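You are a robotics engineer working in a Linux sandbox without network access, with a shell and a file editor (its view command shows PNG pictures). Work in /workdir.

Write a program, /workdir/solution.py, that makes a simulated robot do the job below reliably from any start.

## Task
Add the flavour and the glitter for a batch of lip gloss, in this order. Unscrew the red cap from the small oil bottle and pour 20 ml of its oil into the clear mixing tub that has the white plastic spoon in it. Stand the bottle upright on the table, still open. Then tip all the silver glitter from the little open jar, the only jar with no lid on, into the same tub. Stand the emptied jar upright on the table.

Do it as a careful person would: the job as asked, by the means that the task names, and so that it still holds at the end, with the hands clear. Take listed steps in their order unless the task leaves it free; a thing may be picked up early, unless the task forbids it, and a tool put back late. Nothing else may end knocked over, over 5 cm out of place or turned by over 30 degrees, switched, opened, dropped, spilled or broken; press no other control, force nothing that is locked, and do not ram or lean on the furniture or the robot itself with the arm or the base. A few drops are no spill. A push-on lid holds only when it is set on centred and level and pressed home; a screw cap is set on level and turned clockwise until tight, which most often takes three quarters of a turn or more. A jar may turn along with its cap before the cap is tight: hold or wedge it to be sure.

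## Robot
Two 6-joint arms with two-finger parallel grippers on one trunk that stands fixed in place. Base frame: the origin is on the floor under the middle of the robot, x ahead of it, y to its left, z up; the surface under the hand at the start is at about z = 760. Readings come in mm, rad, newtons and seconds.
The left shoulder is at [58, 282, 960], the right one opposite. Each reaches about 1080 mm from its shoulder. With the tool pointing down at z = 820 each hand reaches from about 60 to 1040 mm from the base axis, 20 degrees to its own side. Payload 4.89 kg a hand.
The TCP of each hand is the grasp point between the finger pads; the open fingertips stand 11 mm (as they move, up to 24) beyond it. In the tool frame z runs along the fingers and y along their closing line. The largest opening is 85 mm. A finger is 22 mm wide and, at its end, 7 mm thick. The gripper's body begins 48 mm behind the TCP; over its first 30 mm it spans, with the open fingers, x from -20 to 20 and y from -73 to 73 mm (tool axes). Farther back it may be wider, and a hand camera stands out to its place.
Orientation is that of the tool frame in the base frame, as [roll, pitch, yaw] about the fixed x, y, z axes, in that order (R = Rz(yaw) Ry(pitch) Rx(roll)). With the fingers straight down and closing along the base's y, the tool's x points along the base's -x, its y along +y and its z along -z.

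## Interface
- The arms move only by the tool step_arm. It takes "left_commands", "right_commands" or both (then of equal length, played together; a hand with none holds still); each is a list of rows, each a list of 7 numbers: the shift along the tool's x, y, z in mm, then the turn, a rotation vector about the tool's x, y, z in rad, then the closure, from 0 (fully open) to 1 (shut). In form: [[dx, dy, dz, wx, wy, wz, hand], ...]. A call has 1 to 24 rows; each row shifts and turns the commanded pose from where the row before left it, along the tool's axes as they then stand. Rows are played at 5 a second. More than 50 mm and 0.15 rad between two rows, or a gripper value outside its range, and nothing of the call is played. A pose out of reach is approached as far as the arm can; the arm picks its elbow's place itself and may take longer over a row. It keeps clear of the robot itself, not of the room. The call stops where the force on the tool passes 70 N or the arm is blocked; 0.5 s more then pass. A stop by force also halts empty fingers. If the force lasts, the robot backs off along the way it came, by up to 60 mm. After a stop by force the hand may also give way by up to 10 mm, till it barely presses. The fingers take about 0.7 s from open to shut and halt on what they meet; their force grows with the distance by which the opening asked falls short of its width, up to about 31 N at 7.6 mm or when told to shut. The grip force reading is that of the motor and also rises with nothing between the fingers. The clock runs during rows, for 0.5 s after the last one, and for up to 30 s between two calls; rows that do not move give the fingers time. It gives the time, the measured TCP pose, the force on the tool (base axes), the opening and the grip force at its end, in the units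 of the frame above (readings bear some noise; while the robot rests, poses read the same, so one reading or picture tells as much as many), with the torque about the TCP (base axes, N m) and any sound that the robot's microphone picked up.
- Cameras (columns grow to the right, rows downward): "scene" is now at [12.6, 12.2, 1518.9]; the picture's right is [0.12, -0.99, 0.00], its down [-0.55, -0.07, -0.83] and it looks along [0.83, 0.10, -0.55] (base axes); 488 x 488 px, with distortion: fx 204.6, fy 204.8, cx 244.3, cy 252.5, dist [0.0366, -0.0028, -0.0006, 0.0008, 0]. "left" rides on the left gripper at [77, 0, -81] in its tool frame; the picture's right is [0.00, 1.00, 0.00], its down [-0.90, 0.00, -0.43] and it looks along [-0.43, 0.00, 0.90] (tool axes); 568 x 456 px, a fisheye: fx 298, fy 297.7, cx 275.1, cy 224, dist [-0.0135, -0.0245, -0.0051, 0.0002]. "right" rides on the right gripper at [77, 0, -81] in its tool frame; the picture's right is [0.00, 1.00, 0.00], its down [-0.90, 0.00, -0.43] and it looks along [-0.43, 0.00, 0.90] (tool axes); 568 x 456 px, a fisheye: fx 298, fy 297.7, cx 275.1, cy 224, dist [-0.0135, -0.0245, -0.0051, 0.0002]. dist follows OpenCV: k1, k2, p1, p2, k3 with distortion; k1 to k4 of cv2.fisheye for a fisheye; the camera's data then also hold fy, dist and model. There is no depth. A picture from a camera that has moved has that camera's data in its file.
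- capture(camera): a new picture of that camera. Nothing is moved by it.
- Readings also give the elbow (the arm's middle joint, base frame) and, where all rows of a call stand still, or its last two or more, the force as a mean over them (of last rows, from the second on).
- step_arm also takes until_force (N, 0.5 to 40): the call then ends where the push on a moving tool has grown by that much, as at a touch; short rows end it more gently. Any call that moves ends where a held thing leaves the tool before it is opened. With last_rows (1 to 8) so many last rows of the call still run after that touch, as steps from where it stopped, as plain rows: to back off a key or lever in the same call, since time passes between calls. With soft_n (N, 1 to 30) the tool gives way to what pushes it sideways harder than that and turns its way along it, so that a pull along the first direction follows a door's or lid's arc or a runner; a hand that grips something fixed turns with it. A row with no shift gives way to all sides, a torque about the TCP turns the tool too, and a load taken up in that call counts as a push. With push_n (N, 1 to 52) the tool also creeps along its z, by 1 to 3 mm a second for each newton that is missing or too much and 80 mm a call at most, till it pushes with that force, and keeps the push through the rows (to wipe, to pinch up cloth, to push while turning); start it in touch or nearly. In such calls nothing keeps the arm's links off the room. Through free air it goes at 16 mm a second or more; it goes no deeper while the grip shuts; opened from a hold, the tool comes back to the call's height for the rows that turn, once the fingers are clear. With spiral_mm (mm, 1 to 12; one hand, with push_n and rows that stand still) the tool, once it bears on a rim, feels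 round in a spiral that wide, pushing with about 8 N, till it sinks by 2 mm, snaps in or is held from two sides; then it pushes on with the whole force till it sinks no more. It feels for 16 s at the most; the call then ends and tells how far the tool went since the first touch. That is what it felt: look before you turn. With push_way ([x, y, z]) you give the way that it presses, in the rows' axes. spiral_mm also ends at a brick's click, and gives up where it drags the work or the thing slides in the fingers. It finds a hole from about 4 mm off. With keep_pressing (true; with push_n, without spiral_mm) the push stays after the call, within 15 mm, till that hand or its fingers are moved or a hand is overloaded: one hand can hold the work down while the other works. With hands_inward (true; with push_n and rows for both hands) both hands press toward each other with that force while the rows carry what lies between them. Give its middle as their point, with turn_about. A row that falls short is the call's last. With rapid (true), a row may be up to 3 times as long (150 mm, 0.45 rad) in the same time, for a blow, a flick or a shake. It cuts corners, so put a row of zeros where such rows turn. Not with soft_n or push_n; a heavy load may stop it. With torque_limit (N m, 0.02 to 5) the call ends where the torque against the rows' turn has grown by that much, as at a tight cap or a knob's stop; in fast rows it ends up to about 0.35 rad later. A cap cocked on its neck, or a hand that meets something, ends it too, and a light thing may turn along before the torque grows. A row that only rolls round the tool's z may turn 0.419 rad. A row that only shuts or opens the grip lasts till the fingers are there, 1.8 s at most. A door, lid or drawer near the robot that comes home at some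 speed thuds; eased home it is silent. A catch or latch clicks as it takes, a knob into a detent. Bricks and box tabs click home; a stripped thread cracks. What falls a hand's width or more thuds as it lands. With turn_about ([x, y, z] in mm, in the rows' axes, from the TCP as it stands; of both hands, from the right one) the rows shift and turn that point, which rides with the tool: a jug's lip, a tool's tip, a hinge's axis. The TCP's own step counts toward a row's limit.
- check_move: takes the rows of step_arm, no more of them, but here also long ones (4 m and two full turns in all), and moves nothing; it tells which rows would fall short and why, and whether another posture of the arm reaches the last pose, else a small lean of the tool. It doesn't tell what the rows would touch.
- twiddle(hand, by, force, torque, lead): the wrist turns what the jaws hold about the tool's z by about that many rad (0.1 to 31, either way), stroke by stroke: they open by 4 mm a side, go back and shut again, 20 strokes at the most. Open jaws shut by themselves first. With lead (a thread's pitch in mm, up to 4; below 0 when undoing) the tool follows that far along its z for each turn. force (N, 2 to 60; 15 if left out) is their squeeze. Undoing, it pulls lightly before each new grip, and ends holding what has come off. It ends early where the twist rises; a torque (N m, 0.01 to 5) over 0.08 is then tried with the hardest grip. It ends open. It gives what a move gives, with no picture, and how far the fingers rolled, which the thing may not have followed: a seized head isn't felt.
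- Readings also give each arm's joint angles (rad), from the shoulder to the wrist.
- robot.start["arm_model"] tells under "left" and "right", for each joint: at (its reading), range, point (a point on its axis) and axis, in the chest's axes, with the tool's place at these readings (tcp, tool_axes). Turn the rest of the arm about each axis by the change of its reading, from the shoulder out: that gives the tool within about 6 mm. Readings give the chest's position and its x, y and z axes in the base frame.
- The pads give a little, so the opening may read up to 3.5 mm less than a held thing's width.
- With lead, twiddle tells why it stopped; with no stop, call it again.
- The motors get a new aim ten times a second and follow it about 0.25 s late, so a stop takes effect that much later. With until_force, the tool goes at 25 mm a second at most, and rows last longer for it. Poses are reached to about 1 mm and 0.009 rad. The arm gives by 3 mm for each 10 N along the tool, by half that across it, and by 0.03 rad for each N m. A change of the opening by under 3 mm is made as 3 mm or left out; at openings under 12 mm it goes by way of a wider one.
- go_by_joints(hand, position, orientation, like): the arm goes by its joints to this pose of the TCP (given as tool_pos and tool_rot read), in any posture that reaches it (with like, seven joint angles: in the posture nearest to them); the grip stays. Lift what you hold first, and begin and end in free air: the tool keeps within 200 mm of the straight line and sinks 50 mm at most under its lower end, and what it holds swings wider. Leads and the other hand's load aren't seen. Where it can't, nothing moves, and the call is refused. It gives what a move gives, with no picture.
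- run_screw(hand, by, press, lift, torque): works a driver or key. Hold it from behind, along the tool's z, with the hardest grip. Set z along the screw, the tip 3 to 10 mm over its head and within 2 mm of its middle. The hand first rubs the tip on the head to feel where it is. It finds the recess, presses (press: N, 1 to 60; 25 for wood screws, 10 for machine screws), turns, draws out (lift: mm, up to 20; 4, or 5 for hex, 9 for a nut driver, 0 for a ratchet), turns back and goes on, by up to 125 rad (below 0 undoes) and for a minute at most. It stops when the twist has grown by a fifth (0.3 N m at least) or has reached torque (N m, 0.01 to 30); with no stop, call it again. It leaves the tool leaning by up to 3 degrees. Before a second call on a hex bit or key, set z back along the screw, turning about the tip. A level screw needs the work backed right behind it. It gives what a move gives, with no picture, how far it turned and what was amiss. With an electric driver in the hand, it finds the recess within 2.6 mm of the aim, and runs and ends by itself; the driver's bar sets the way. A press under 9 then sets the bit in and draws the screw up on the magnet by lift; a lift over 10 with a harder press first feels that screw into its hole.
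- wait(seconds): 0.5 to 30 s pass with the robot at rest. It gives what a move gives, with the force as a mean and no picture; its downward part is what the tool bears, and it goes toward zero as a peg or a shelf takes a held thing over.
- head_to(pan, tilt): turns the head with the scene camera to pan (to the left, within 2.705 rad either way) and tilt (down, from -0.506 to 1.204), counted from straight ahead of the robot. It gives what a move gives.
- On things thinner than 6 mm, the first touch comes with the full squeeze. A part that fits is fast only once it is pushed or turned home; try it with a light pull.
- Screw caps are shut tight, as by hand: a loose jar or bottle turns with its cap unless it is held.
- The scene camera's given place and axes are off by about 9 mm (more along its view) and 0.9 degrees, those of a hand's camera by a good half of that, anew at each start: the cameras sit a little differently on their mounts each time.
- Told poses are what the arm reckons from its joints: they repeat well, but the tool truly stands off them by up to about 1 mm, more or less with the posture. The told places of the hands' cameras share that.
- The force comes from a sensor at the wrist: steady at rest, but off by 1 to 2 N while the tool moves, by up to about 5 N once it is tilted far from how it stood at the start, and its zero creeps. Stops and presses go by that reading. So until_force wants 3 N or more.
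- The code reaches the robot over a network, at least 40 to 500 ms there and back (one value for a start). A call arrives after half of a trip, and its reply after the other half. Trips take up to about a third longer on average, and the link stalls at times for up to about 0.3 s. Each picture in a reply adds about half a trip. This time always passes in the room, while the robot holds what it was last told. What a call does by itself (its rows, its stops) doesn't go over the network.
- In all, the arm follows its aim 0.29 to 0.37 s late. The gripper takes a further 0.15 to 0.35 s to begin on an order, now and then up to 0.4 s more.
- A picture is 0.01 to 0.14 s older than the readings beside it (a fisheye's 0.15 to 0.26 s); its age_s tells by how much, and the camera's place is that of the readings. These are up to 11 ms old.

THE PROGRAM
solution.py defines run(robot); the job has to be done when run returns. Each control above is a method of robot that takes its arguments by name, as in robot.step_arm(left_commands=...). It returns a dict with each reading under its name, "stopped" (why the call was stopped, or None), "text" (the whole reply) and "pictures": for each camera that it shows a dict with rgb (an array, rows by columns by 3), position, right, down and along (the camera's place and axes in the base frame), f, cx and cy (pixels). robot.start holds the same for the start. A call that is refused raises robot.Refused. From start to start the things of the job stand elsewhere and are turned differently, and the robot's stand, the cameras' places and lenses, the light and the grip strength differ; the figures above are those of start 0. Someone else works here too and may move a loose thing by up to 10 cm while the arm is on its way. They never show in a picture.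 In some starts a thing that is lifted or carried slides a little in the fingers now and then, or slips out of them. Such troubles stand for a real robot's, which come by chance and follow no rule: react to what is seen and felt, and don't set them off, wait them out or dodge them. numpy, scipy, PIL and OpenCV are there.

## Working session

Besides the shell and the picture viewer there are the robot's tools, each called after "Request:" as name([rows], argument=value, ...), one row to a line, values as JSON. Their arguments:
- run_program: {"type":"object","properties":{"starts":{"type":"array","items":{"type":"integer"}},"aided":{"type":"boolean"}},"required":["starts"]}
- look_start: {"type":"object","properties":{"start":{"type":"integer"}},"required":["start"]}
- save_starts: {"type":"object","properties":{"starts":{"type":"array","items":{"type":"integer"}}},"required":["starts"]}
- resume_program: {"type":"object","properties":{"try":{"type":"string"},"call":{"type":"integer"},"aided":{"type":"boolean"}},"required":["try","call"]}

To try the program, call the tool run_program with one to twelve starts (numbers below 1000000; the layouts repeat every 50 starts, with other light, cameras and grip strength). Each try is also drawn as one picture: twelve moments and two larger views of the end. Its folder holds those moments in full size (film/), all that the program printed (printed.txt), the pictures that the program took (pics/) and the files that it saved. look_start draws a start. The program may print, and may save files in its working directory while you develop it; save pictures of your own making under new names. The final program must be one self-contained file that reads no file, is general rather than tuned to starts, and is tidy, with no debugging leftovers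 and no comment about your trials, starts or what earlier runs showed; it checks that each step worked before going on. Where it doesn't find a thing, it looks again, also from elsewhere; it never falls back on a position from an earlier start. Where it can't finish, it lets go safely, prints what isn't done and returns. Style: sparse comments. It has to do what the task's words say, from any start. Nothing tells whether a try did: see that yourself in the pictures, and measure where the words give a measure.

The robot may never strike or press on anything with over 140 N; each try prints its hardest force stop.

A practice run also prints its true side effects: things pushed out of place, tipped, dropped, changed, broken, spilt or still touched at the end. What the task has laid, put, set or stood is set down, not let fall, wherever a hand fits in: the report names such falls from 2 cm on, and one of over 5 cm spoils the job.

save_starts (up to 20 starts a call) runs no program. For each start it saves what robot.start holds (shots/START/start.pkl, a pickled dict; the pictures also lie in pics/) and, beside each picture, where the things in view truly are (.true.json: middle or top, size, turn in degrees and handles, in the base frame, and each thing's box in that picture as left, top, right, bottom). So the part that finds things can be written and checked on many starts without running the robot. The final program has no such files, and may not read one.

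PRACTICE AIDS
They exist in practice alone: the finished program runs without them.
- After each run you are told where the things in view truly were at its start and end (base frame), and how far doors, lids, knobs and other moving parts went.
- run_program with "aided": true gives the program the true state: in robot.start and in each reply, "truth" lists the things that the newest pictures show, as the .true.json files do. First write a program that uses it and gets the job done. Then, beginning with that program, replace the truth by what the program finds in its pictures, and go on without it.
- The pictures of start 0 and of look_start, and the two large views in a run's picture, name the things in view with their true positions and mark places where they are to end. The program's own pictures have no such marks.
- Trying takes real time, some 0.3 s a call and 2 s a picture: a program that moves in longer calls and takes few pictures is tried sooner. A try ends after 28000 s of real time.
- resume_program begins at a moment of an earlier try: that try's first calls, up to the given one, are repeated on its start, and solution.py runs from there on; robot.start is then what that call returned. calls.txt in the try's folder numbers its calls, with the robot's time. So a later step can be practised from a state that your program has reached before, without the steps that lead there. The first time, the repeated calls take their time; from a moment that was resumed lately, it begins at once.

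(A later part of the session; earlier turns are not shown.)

View /workdir/runs/018_start24/film.png

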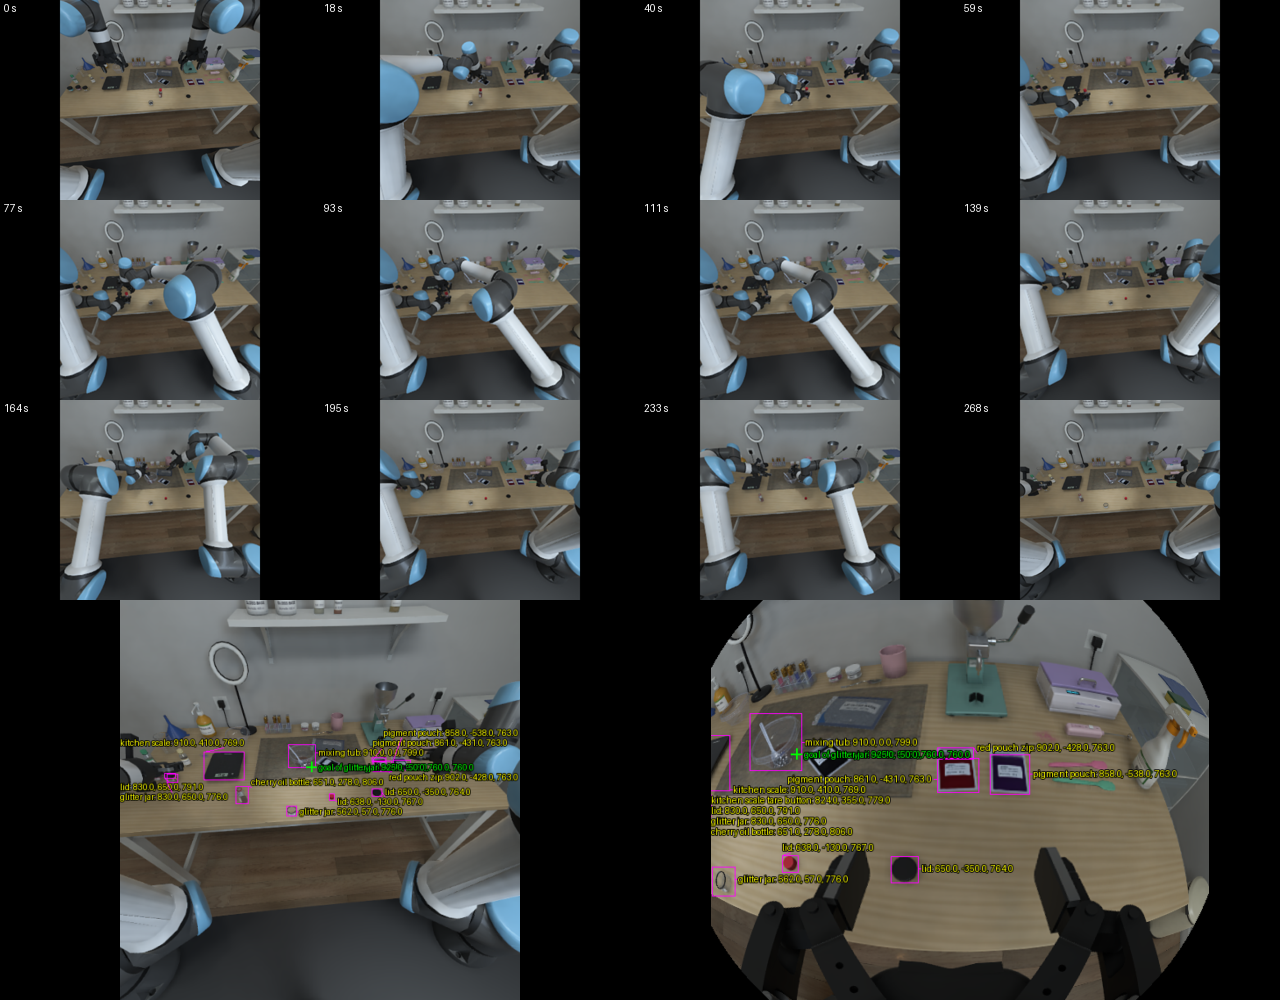

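```bash
cd /workdir && wc -l src/*.py && cat mk.sh && cat src/a_see.py
```

```text
  397 src/a_see.py
  210 src/b_move.py
  513 src/c_job.py
   46 src/z_dev.py
 1166 total
#!/bin/bash
# mk.sh [final|extra.py]: builds solution.py
cd /workdir
if [ "$1" = final ]; then cat src/a_see.py src/b_move.py src/c_job.py > solution.py
else cat src/a_see.py src/b_move.py src/c_job.py $1 src/z_dev.py > solution.py; fi
python3 -c "import ast;ast.parse(open('solution.py').read())"; wc -l solution.py
"""Pours 20 ml of oil, measured on the kitchen scale, and then the glitter into the mixing tub.

Lengths are in mm, named angles (azimuth, pitch, tilt) in degrees, rotation vectors in rad.
"""
import cv2
import numpy as np
from scipy.optimize import least_squares
from scipy.spatial.transform import Rotation

UP = np.array([0.0, 0.0, 1.0])
TABLE = 760.0
AREA = (440.0, 1160.0, -520.0, 720.0)

# Heights are counted from the thing's foot.
CAP_TOP, CAP_RADIUS, CAP_HEIGHT = 96.0, 12.3, 19.0
CAP_SHAPE = ((12.0, 0.0), (12.3, 13.2), (12.0, 18.6))
COLLAR_TOP, COLLAR_RADIUS, COLLAR_HEIGHT = 78.9, 12.2, 1.3
COLLAR_SHAPE = ((COLLAR_RADIUS, 0.0), (COLLAR_RADIUS, COLLAR_HEIGHT))
BOTTLE_HEIGHT, BOTTLE_RADIUS = 93.0, 18.0
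JAR_HEIGHT, JAR_RADIUS = 32.0, 21.0
JAR_RING_TOP, JAR_RING_RADIUS = 22.8, 20.6
JAR_RING_SHAPE = ((JAR_RING_RADIUS, 0.0), (JAR_RING_RADIUS, 2.2))
TUB_RIM, TUB_HALF_SIZE, SPOON_TOP = 70.0, (64.0, 70.0), 90.0
SCALE_TOP, DISPLAY_SIZE, DISPLAY_TO_MIDDLE = 18.0, (58.0, 23.5), 86.0

# The scale's digits, in cells of 1.5 mm.
DIGITS = """
...--... ....-... ...--... ....-... .....-.. ..----.. ..-++-.. .-+++++. ....-... ...-....
..+###-. ..+##+.. .-####+. .-####-. ....##+. .+#####. .+####-. -######- .-####+. .-####-.
.+#--##. .+#+#+.. .+#--##- .##--##. ...+##+. .##-.... -#+.-#+. .----##. .##--##- .+#--##-
.##..+#- .-.-#+.. .+-..+#- .+-..+#- ..-#+#+. .#+..... -#-..... ....-#-. .##..+#- .##..-#+
-#+..-#- ...-#+.. .....##- ....-#+. ..#+-#+. .##+#+-. +####+-. ....#+.. .+#+-##. .##..-#+
-#+..-#- ...-#+.. ....+#+. ...###.. .+#.-#+. .##++##- +##-+#+. ...+#-.. .-####-. .+#+-##+
-#+..-#- ...-#+.. ..-##+.. ...--##. -#-.-#+. .....+#+ +#-..##. ...##... .##--+#- .-+####+
-##..+#- ...-#+.. .-##-... .--..-#+ +######+ .....-#+ +#-..##. ..-#+... +#+..-#+ .....-#-
.+#-.##. ...-#+.. .+#+.--. -##..+#+ -+--+##- -##..+#- -##--#+. ..+#-... -##..+#+ .+#-.+#-
.-####+. .+#####+ -######+ .+#####. ....-#+. .+####+. .-####-. ..+#-... .+#####. .-####+.
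..-++-.. .-++---- .-----+- ..-++-.. .....+-. ..-++-.. ....-... ..-+.... ..-++-.. ..-++-..
"""


def turn(rotvec):
    return cv2.Rodrigues(np.asarray(rotvec, float))[0]


def rotvec_of(matrix):
    return Rotation.from_matrix(matrix).as_rotvec()


def unit(v):
    v = np.asarray(v, float)
    return v / np.maximum(np.linalg.norm(v, axis=-1, keepdims=True), 1e-9)


def heading(azimuth):
    a = np.radians(azimuth)
    return np.stack([np.cos(a), np.sin(a), 0 * a], -1)


def azimuth_of(v):
    return float(np.degrees(np.arctan2(v[1], v[0])))


def at_height(point, z):
    return np.array([point[0], point[1], z], float)


def level_distance(a, b):
    return float(np.hypot(a[0] - b[0], a[1] - b[1]))


# ---------------------------------------------------------------- seeing

class View:
    """A hand camera's picture; mount is the camera's shift and turn off its told place."""

    def __init__(self, picture, mount):
        self.picture = picture
        self.rgb = np.asarray(picture["rgb"], np.float32)
        told = np.column_stack([picture["right"], picture["down"], picture["along"]])
        self.position = np.asarray(picture["position"]) + told @ mount[:3]
        self.axes = told @ turn(mount[3:])
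        self.focal = np.array([picture["f"], picture["fy"]])
        self.centre = np.array([picture["cx"], picture["cy"]])
        self.lens = np.r_[np.asarray(picture["dist"])[3::-1], 1.0]

    def project(self, points):
        q = (points - self.position) @ self.axes
        side = np.maximum(np.hypot(q[..., 0], q[..., 1]), 1e-9)
        angle = np.minimum(np.arctan2(side, q[..., 2]), 1.3)
        reach = angle * np.polyval(self.lens, angle ** 2) / side
        return self.centre + self.focal * q[..., :2] * reach[..., None]

    def on_level(self, pixel, z):
        xy = (np.asarray(pixel) - self.centre) / self.focal
        angle = bent = max(np.hypot(*xy), 1e-9)
        for _ in range(12):
            angle = min(bent / np.polyval(self.lens, angle ** 2), 1.3)
        ray = self.axes @ np.r_[xy * np.sin(angle) / bent, np.cos(angle)]
        return self.position + ray * (z - self.position[2]) / min(ray[2], -1e-3)

    def to_level(self, point, z):
        """The point, moved along its line of sight to the height z."""
        ray = point - self.position
        return self.position + ray * (z - self.position[2]) / ray[2]

    def sample(self, points):
        return resample(self.rgb, self.project(points))

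    def redness(self):
        return self.rgb @ np.float32([1, -0.75, -0.55])

    def darkness(self):
        return -self.rgb[..., 0]

    def red_mask(self, ratio=2.1):
        r, g, b = cv2.split(cv2.GaussianBlur(self.rgb, (0, 0), 0.8))
        return ((r > ratio * g) & (r > 0.81 * ratio * b) & (r > 40)).astype(np.uint8)


def resample(image, pixels):
    return cv2.remap(image, pixels.astype(np.float32), None, cv2.INTER_CUBIC)


def level_grid(area, z, step):
    x, y = np.meshgrid(np.arange(area[0], area[1], step), np.arange(area[2], area[3], step), indexing="ij")
    return np.stack([x, y, np.full_like(x, z)], -1)


def around(point, reach):
    return point[0] - reach, point[0] + reach, point[1] - reach, point[1] + reach


def shifted(image, offset):
    """The image's values at the given (row, column) offset from each pixel."""
    matrix = np.float32([[1, 0, -offset[1]], [0, 1, -offset[0]]])
    return cv2.warpAffine(image, matrix, image.shape[::-1], borderMode=cv2.BORDER_REPLICATE)


def peaks(score, least, count, apart):
    score = score.copy()
    for _ in range(count):
        i, j = np.unravel_index(np.argmax(score), score.shape)
        if score[i, j] < least:
            return
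        yield i, j, float(score[i, j])
        cv2.circle(score, (int(j), int(i)), apart, -1.0, -1)


def fit_round(view, image, top, shape, axis=UP, hinge=None, search=3.0):
    """Fits the outline of a stack of circles (radius, depth under the top) to where the image falls off outward.

    Gives the middle of its top, its axis (free to turn about hinge) and the share of the outline found.
    """
    image = cv2.GaussianBlur(image, (0, 0), 0.7)
    first = unit(np.cross(axis, [0.3, 0.9, 0.1]))
    angles = np.linspace(0, 2 * np.pi, 64, endpoint=False)[:, None]
    outward = np.cos(angles) * first + np.sin(angles) * np.cross(axis, first)
    circles = np.array([radius * outward - depth * axis for radius, depth in shape])
    across = np.cross(np.cross(axis, outward), top + circles[0] - view.position)
    across *= np.sign((across * outward).sum(1))[:, None]
    outline = circles[(circles * across).sum(2).argmax(0), np.arange(len(outward))]
    hinge, tilt_slack = (first, 1e-4) if hinge is None else (hinge, 0.3)
    prior = np.diag(1 / np.array([15.0, 15.0, 15.0, tilt_slack]) ** 2)

    def pixels(x, extra=0.0):
        return view.project(top + x[:3] + (outline + extra) @ turn(hinge * x[3]).T)

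    x = np.zeros(4)
    px_per_mm = view.focal[0] / np.linalg.norm(top - view.position)
    for reach in (max(3.0, search * px_per_mm), max(2.5, 0.4 * search * px_per_mm), 2.0, 2.0):
        base = pixels(x)
        normal = unit(pixels(x, 0.1 * np.cross(axis, outward)) - base)[:, ::-1] * [1, -1]
        normal *= np.sign((normal * (pixels(x, 0.1 * outward) - base)).sum(1))[:, None]
        steps = np.arange(-reach - 0.5, reach + 0.6, 0.125)
        profile = resample(image, base[:, None] + steps[None, :, None] * normal[:, None])
        fall = profile[:, :-8] - profile[:, 8:]
        offset, strength = steps[4:-4][fall.argmax(1)], fall.max(1)
        strength = np.clip(strength / max(np.percentile(strength, 70), 1.5), 0, 1)
        slope = np.stack([((pixels(x + d) - base) * normal).sum(1) / 1e-3 for d in 1e-3 * np.eye(4)], 1)
        change = np.zeros(4)
        for scale in np.geomspace(reach, 0.5, 8):
            weight = strength / (1 + ((offset - slope @ change) / scale) ** 2) ** 2
            weighted = slope.T * weight
            change = np.linalg.solve(weighted @ slope + prior, weighted @ offset - prior @ x)
        x = x + change
    found = (np.abs(offset - slope @ change) < 0.9) & (strength > 0.3)
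    return top + x[:3], turn(hinge * x[3]) @ axis, float(found.mean())


def find_cap(view, near=None):
    """The middle of the red cap's top and a score, or None."""
    mask = cv2.morphologyEx(view.red_mask(), cv2.MORPH_OPEN, np.ones((3, 3), np.uint8))
    _, _, stats, middles = cv2.connectedComponentsWithStats(mask)
    best, best_share = None, 0.6
    for area, middle in zip(stats[1:, cv2.CC_STAT_AREA], middles[1:]):
        guess = view.on_level(middle, TABLE + CAP_TOP - CAP_HEIGHT / 2)
        ray = guess - view.position
        steep = abs(unit(ray)[2])
        face = np.pi * CAP_RADIUS ** 2 * steep + 2 * CAP_RADIUS * CAP_HEIGHT * np.sqrt(1 - steep ** 2)
        size = area / face * (np.linalg.norm(ray) / view.focal[0]) ** 2
        if not (0.5 < size < 1.7 and AREA[0] < guess[0] < AREA[1] and AREA[2] < guess[1] < AREA[3]):
            continue
        if near is not None and level_distance(guess, near) > 160:
            continue
        top, _, share = fit_round(view, view.redness(), at_height(guess, TABLE + CAP_TOP), CAP_SHAPE)
        if share > best_share and abs(top[2] - TABLE - CAP_TOP) < 12 + 0.06 * np.linalg.norm(ray):
            best, best_share = (top, share), share
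    return best


def find_collar(view, foot):
    """The middle of the red collar of the open bottle that stands near this foot, or None."""
    guess = foot + COLLAR_TOP * UP
    px_per_mm = view.focal[0] / np.linalg.norm(guess - view.position)
    best, best_share = None, 0.6
    for mask in (view.red_mask(), view.red_mask(1.7)):
        for left, top, width, height, _ in cv2.connectedComponentsWithStats(mask)[2][1:]:
            edge = view.on_level([left + (width - 1) / 2, top + height - 0.5], guess[2] - COLLAR_HEIGHT)
            if not 12 < width / px_per_mm < 55 or level_distance(edge, guess) > 150:
                continue
            start = edge + COLLAR_RADIUS * unit(at_height(edge - view.position, 0)) + COLLAR_HEIGHT * UP
            centre, _, share = fit_round(view, view.redness(), start, COLLAR_SHAPE)
            hollow = view.sample(centre[None, None])[0, 0]
            if share > best_share and hollow[0] < 2.1 * hollow[1] and abs(centre[2] - guess[2]) < 15:
                best, best_share = centre, share
    return best


def fit_held(view, image, top, shape, axis, tool_axes, slide, hinge=None):
    """Like fit_round, for a ring that may have slid that far between the fingers; None where it isn't clear."""
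    fits = [fit_round(view, image, top + tool_axes @ [x, 0, z], shape, axis, hinge)
            for x in np.arange(6, -slide, -6) for z in (0, -6, 6)]
    top, axis, share = max(fits, key=lambda fit: fit[2])
    return (top, axis) if share > 0.5 else None


def find_jar(view, area=AREA, full=True):
    """The open jar's foot and a score: a dark ring, speckled inside while it is full."""
    step = 1.5
    grid = level_grid(area, TABLE + JAR_RING_TOP, step)
    rgb = view.sample(grid)
    light = cv2.GaussianBlur(rgb[..., 0], (0, 0), 0.6) + 12
    score = np.zeros_like(light)
    for way in heading(np.arange(0, 360, 15.0))[:, :2] / step:
        ring = np.minimum(shifted(light, way * (JAR_RING_RADIUS - 2)), shifted(light, way * JAR_RING_RADIUS))
        outside = shifted(light, way * (JAR_RING_RADIUS + 4.5))
        score += np.clip((outside - ring) / (outside + ring) / 0.1, -0.5, 1) / 24
    for i, j, value in peaks(cv2.GaussianBlur(score, (0, 0), 0.7), 0.5, 8, 12):
        distance = np.linalg.norm(grid - grid[i, j], axis=-1)
        inside, outside = light[distance < 13], np.median(light[(distance > 24) & (distance < 34)])
        near = rgb[distance < 30]
        if np.mean(near[:, 0] > 2.1 * near[:, 1] + 15) > 0.03:
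            continue
        if np.percentile(inside, 90) < 0.4 * outside or (full and inside.std() < 0.05 * outside):
            continue
        return at_height(grid[i, j], TABLE), value
    return None


def fit_jar(view, foot):
    top, _, share = fit_round(view, view.darkness(), foot + JAR_RING_TOP * UP, JAR_RING_SHAPE)
    return at_height(view.to_level(top, TABLE + JAR_RING_TOP), TABLE) if share > 0.45 else None


def spoon_share(view, middle):
    """How much of a 120 mm line near the middle is a narrow bright streak, for the best such line."""
    shares = []
    for azimuth in np.arange(0, 180, 4.0):
        blue = cv2.GaussianBlur(view.sample(patch(middle, azimuth, 65, 61, 2.0))[..., 2], (0, 0), 0.6) + 12
        line, side = blue[:, 5:-5], np.maximum(blue[:, :-10], blue[:, 10:])
        shares.append(np.clip((line - side) / (line + side) / 0.12, 0, 1).mean(0).max())
    return max(shares)


def find_tub(view, area=AREA):
    """The middle of the rim of the clear tub that has the white spoon in it, or None."""
    step = 2.0
    grid = level_grid(area, TABLE + TUB_RIM, step)
    blue = cv2.GaussianBlur(view.sample(grid)[..., 2], (0, 0), 0.7) + 12
    yaws = np.arange(0, 180, 15.0)
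    scores = np.zeros((len(yaws), *blue.shape), np.float32)
    for azimuth in np.arange(0, 360, 10.0):
        way = heading(azimuth)[:2] / step
        sides = (shifted(blue, 3 * way) + shifted(blue, 8 * way) + shifted(blue, -6 * way)) / 3
        beyond = shifted(blue, 7 * way)
        ridge = np.clip(np.minimum(blue - sides, blue - beyond) / (blue + sides) / 0.04, -0.5, 1) / 36
        for score, yaw in zip(scores, yaws):
            radius = (np.abs(heading(azimuth - yaw)[:2] / TUB_HALF_SIZE) ** 2.7).sum() ** (-1 / 2.7)
            score += shifted(ridge, way * radius)
    for i, j, _ in peaks(scores.max(0), 0.38, 8, 25):
        if spoon_share(view, grid[i, j]) > 0.72:
            return grid[i, j].copy()
    return None


def find_display(view, area=AREA, step=1.5):
    """The middle of the scale's display and the azimuth from it to the platform, or None."""
    grid = level_grid(area, TABLE + SCALE_TOP, step)
    rgb = cv2.GaussianBlur(view.sample(grid), (0, 0), 0.7)
    green = rgb[..., 1]
    kernel = np.ones((int(34 / step), int(34 / step)), np.uint8)
    dark, bright = cv2.morphologyEx(green, cv2.MORPH_OPEN, kernel), cv2.dilate(green, kernel[::3, ::3])
    mask = (green > 1.5 * dark + 12) & (green > (dark + bright) / 2)
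    contours, _ = cv2.findContours(mask.astype(np.uint8), cv2.RETR_LIST, cv2.CHAIN_APPROX_SIMPLE)
    for contour in contours:
        (j, i), sides, angle = cv2.minAreaRect(contour)
        size = (np.array(sorted(sides, reverse=True)) + 1) * step
        if np.abs(size - DISPLAY_SIZE).max() > 8 or cv2.contourArea(cv2.convexHull(contour)) < 0.8 * np.prod(sides):
            continue
        middle = grid[0, 0] + step * np.array([i, j, 0])
        azimuth = (-angle + (90 if sides[0] >= sides[1] else 0)) % 180 - 90
        face = np.percentile(view.sample(patch(middle, azimuth, 25, 9, 2.0)), 70, axis=(0, 1))
        platform = view.sample(patch(middle + 45 * heading(azimuth), azimuth, 65, 25, 4.0))[..., 1]
        if np.percentile(platform, 60) < 0.6 * face[1] and face[0] + face[2] < 1.94 * face[1]:
            return middle, azimuth
    return None


def patch(middle, azimuth, half_width, half_height, step):
    """Level points laid out as a picture whose top lies toward the azimuth."""
    across, down = np.meshgrid(np.arange(-half_width, half_width, step) + step / 2,
                               np.arange(-half_height, half_height, step) + step / 2)
    return middle + across[..., None] * heading(azimuth - 90) - down[..., None] * heading(azimuth)


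def read_grams(view, middle, azimuth):
    """The two-digit number on the display, or None where it isn't clear."""
    cells = np.array([[[".-+#".index(mark) for mark in cell] for cell in line.split()]
                      for line in DIGITS.strip().splitlines()], np.float32)
    shapes = [cv2.resize(np.pad(cells[:, digit], ((1, 1), (0, 0))), None, fx=3, fy=3) for digit in range(10)]
    number = 0
    for across in (-15.5, -4.0):
        place = middle + across * heading(azimuth - 90) + 2.3 * heading(azimuth)
        green = view.sample(patch(place, azimuth, 8, 12, 0.5))[..., 1]
        ink = cv2.GaussianBlur(np.percentile(green, 85) - green, (0, 0), 0.8)
        scores = np.array([cv2.matchTemplate(ink[3:-3], shape[3:-3], cv2.TM_CCOEFF_NORMED).max() for shape in shapes])
        second, best = np.sort(scores)[-2:]
        if best < 0.7 or best - second < 0.03:
            return None
        number = 10 * number + int(scores.argmax())
    return number


def glitter_share(view, foot, axis):
    """How much of the jar's floor, seen through its mouth, is covered by dark flakes."""
    mouth = foot + JAR_RING_TOP * axis
    floor = view.to_level(foot + 4 * axis, mouth[2])
    grid = level_grid(around(mouth, 15), mouth[2], 0.5)
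    red = view.sample(grid)[..., 0]
    closed = cv2.morphologyEx(red, cv2.MORPH_CLOSE, np.ones((15, 15), np.uint8))
    seen = (np.linalg.norm(grid - mouth, axis=-1) < 13) & (np.linalg.norm(grid - floor, axis=-1) < 14)
    return float(np.mean((red < 0.5 * closed)[seen]))


def bare_spots(views, margin=42.0, step=6.0):
    """Places with nothing but the table's wood around them."""
    grid = level_grid(AREA, TABLE, step)
    bare = np.zeros(grid.shape[:2], bool)
    for view in views:
        rgb = view.sample(grid).clip(0) + 4
        red, hue = rgb[..., 0], rgb[..., 1:] / rgb[..., :1]
        warm = (hue[..., 0] > 0.7) & (hue[..., 1] < 0.85 * hue[..., 0])
        if warm.any():
            wood = warm & (red >= np.percentile(red[warm], 70))
            like_wood = np.all(np.abs(hue - np.median(hue[wood], 0)) < [0.05, 0.08], -1)
            bare |= like_wood & (red > 0.6 * np.median(red[wood]))
    room = cv2.distanceTransform(np.pad(bare, 1).astype(np.uint8), cv2.DIST_L2, 5)[1:-1, 1:-1] * step
    return grid[room > margin]


def agreed(finds):
    """Of (place, score) pairs from several pictures, the place that is best backed; None if there is none."""
    finds = [find for find in finds if find is not None]
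    backing = [sum(score for other, score in finds if level_distance(other, place) < 35) for place, _ in finds]
    return finds[int(np.argmax(backing))][0] if finds else None


def solve_mount(sightings):
    """The camera's mount and the cap's top from (picture, cap in the camera's axes) pairs, and the worst miss."""
    def misses(mount, top, edge_bias):
        for picture, local in sightings:
            view = View(picture, mount)
            miss = (top - view.position) @ view.axes - local
            distance, along = np.linalg.norm(local), unit(local)
            mm_per_px = distance ** 2 / (view.focal[0] * CAP_RADIUS)
            yield from (miss - along * (miss @ along)) / (0.4 + 0.001 * distance)
            yield (miss @ along - edge_bias * mm_per_px) / (0.4 + 0.1 * mm_per_px)

    def residuals(x):
        return np.r_[list(misses(x[:6], x[6:9], x[9])), x[:3] / 5, x[3:6] / 0.006, (x[8] - TABLE - CAP_TOP) / 0.7,
                     x[9] / 0.2]

    last = View(sightings[-1][0], np.zeros(6))
    x = least_squares(residuals, np.r_[np.zeros(6), last.position + last.axes @ sightings[-1][1], 0],
                      x_scale=[1, 1, 1, 0.003, 0.003, 0.003, 1, 1, 1, 0.1]).x
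    return x[:6], x[6:9], float(np.abs(list(misses(x[:6], x[6:9], x[9]))).max())
```

```bash
cd /workdir && cat src/b_move.py
```

```text
# ---------------------------------------------------------------- moving

# Joint angles, without the fixed third one, with the hand's camera above and below the fingers.
SIDE_POSTURE = (0.0, 0.8, 1.5, 0.4, -1.2, 0.0)
TOP_POSTURE = (0.1, 0.4, 1.5, 1.9, 1.57, 0.0)
JOINTS = [0, 1, 3, 4, 5, 6]
OPEN, SHUT = 0.0, 1.0
TRAVEL_HEIGHT = TABLE + 170


class Trouble(Exception):
    """A step could not be done."""


class Slipped(Trouble):
    """The held thing has left the fingers."""


def frame(azimuth, pitch, camera_above=True):
    """Tool axes with the fingers pointing to the azimuth, by the pitch below level."""
    p = np.radians(pitch)
    z = heading(azimuth) * np.cos(p) - UP * np.sin(p)
    x = (heading(azimuth) * np.sin(p) + UP * np.cos(p)) * (1 if camera_above else -1)
    return np.column_stack([x, np.cross(z, x), z])


def rolled(axes, angle):
    return axes @ turn([0, 0, angle])


def aimed_at(target, distance, axes):
    return target - distance * axes[:, 2], axes


def hand_balls(opening):
    """Balls that cover the hand: x, y, z in the tool frame, and radius."""
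    finger, tip = opening / 2 + 4, 10 - opening / 8
    side = np.array([[0, finger, tip, 12], [0, (finger + 50) / 2, -28, 16], [0, 50, -62, 22],
                     [-38, 15, -101, 22], [82, 15, -101, 23]])
    middle = [[0, 0, -65, 24], [0, 0, -110, 39], [0, 0, -160, 42], [0, 0, -210, 45], [0, 0, -270, 62]]
    return np.vstack([side, side * [1, -1, 1, 1], middle])


def clearance(poses, balls, obstacles):
    """The least gap between the balls at these poses and upright cylinders (middle of the top, radius)."""
    centres = np.array([position + balls[:, :3] @ axes.T for position, axes in poses])
    gaps = [np.maximum(np.hypot(centres[..., 0] - top[0], centres[..., 1] - top[1]) - radius,
                       centres[..., 2] - top[2]) - balls[:, 3] for top, radius in obstacles]
    return float(np.min(gaps))


class Arm:
    """The kinematics of one arm."""

    def __init__(self, model, chest):
        self.rest = np.array(model["at"])[JOINTS]
        self.limits = np.array(model["range"])[JOINTS] + [0.06, -0.06]
        self.points = np.array(model["point"])[JOINTS] + chest
        self.axes = unit(np.array(model["axis"])[JOINTS])
        self.tcp = np.array(model["tcp"]) + chest
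        self.tool_axes = turn(rotvec_of(np.array(model["tool_axes"]).T))

    def azimuth_to(self, point):
        return azimuth_of(point - self.points[0])

    def forward(self, angles):
        rotation, shift, points, axes = np.eye(3), np.zeros(3), [], []
        for point, axis, change in zip(self.points, self.axes, angles - self.rest):
            points.append(rotation @ point + shift)
            axes.append(rotation @ axis)
            own = turn(axis * change)
            shift, rotation = shift + rotation @ (point - own @ point), rotation @ own
        return rotation @ self.tcp + shift, rotation @ self.tool_axes, np.array(points), np.array(axes)

    def solve(self, pose, angles):
        """Joint angles near the given ones that reach the pose well clear of limits and lock-ups, or None."""
        angles = np.array(angles, float)
        for _ in range(30):
            position, tool_axes, points, axes = self.forward(angles)
            error = np.r_[(pose[0] - position) / 300, rotvec_of(pose[1] @ tool_axes.T)]
            if np.linalg.norm(error) < 2e-3:
                inside = np.all((self.limits[:, 0] < angles) & (angles < self.limits[:, 1]))
                return angles if inside and angles[2] > 0.3 and abs(np.sin(angles[4])) > 0.3 else None
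            jacobian = np.r_[np.cross(axes, position - points).T / 300, axes.T]
            change = jacobian.T @ np.linalg.solve(jacobian @ jacobian.T + 1e-4 * np.eye(6), error)
            angles += change * min(1, 0.5 / np.abs(change).max())
        return None

    def reaches(self, poses, angles):
        """Whether the arm can pass through the poses in the posture of these angles."""
        bend = np.sign(angles[4])
        for pose in poses:
            angles = self.solve(pose, angles)
            if angles is None or np.sign(angles[4]) != bend:
                return False
        return True


class Hand:
    """One arm with its gripper and camera. The readings are shared with the other hand."""

    def __init__(self, robot, readings, side):
        self.robot, self.readings, self.side = robot, readings, side
        self.arm = Arm(readings["arm_model"][side], np.array(readings["chest position"]))
        self.closure = OPEN
        self.mount = np.zeros(6)
        self.held = None

    @property
    def position(self):
        return np.array(self.readings[self.side + "_tool_pos"])

    @property
    def axes(self):
        return Rotation.from_euler("xyz", self.readings[self.side + "_tool_rot"]).as_matrix()

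    @property
    def angles(self):
        return np.array(self.readings[self.side + "_joint angles"])[JOINTS]

    @property
    def width(self):
        return self.readings[self.side + "_grip_width"]

    def call(self, name, **arguments):
        try:
            reply = getattr(self.robot, name)(**arguments)
        except self.robot.Refused as refusal:
            raise Trouble(f"the {self.side} arm refused a move: {refusal}") from None
        self.readings.update(reply)
        if self.held and self.closure == SHUT and self.width < self.held.width - 8:
            thing, self.held = self.held, None
            raise Slipped(f"the {thing.name} slipped out of the fingers")
        return reply

    def look(self):
        return View(self.robot.capture(camera=self.side)["pictures"][self.side], self.mount)

    def wait(self, seconds):
        self.call("wait", seconds=seconds)

    def commands(self, rows):
        return {self.side + "_commands": np.array(rows, float).tolist()}

    def play(self, rows, **options):
        """Plays rows; tells whether the touch asked for with until_force ended them."""
        for first in range(0, len(rows), 24):
            stopped = self.call("step_arm", **self.commands(rows[first:first + 24]), **options)["stopped"]
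            if stopped and "until_force" in options:
                return True
            if stopped:
                raise Trouble(f"the {self.side} arm was stopped: {stopped}")
        return False

    def follow(self, poses, step=45.0, spin=0.14, **options):
        position, axes, rows = self.position, self.axes, []
        for goal, goal_axes in poses:
            shift, rotvec = goal - position, rotvec_of(axes.T @ goal_axes)
            count = int(max(np.linalg.norm(shift) / step, np.linalg.norm(rotvec) / spin)) + 1
            rows += [[*shift @ axes @ turn(rotvec * k / count) / count, *rotvec / count, self.closure]
                     for k in range(count)]
            position, axes = goal, goal_axes
        touched = self.play(rows, **options)
        if not touched and np.linalg.norm(self.position - position) > 15:
            raise Trouble(f"the {self.side} arm fell short of its goal")
        return touched

    def move(self, position, axes=None, **options):
        return self.follow([(position, self.axes if axes is None else axes)], **options)

    def route(self, position, axes):
        """Poses that lead up, over everything on the table, and down."""
        poses = [(position, axes)]
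        if level_distance(position, self.position) > 15:
            if position[2] < TRAVEL_HEIGHT:
                poses.insert(0, (at_height(position, TRAVEL_HEIGHT), axes))
            if self.position[2] < TRAVEL_HEIGHT - 5:
                poses.insert(0, (at_height(self.position, TRAVEL_HEIGHT), self.axes))
        return poses

    def travel(self, position, axes):
        self.follow(self.route(position, axes))

    def can_go(self, poses):
        """Whether the arm can travel to the first pose and on through the others without meeting the robot."""
        path = [(self.position, self.axes), *self.route(*poses[0]), *poses[1:]]
        rows = [[*(goal - position) @ axes, *rotvec_of(axes.T @ goal_axes), self.closure]
                for (position, axes), (goal, goal_axes) in zip(path, path[1:])]
        try:
            return "fall short" not in self.robot.check_move(**self.commands(rows))["text"]
        except self.robot.Refused:
            return False

    def roll(self, angle, rise=0.0, spin=0.4):
        """Rolls round the tool's z and draws back along it by the rise."""
        count = int(abs(angle) / spin) + 1
        self.play([[0, 0, -rise / count, 0, 0, angle / count, self.closure]] * count)

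    def grip(self, closure):
        self.closure = closure
        self.play([[0, 0, 0, 0, 0, 0, closure]])

    def change_posture(self, pose, posture):
        angles = self.arm.solve(pose, posture)
        if angles is None:
            raise Trouble(f"the {self.side} arm can't take up its working posture")
        self.call("go_by_joints", hand=self.side, position=pose[0].tolist(), like=np.insert(angles, 2, 0).tolist(),
                  orientation=Rotation.from_matrix(pose[1]).as_euler("xyz").tolist())
```

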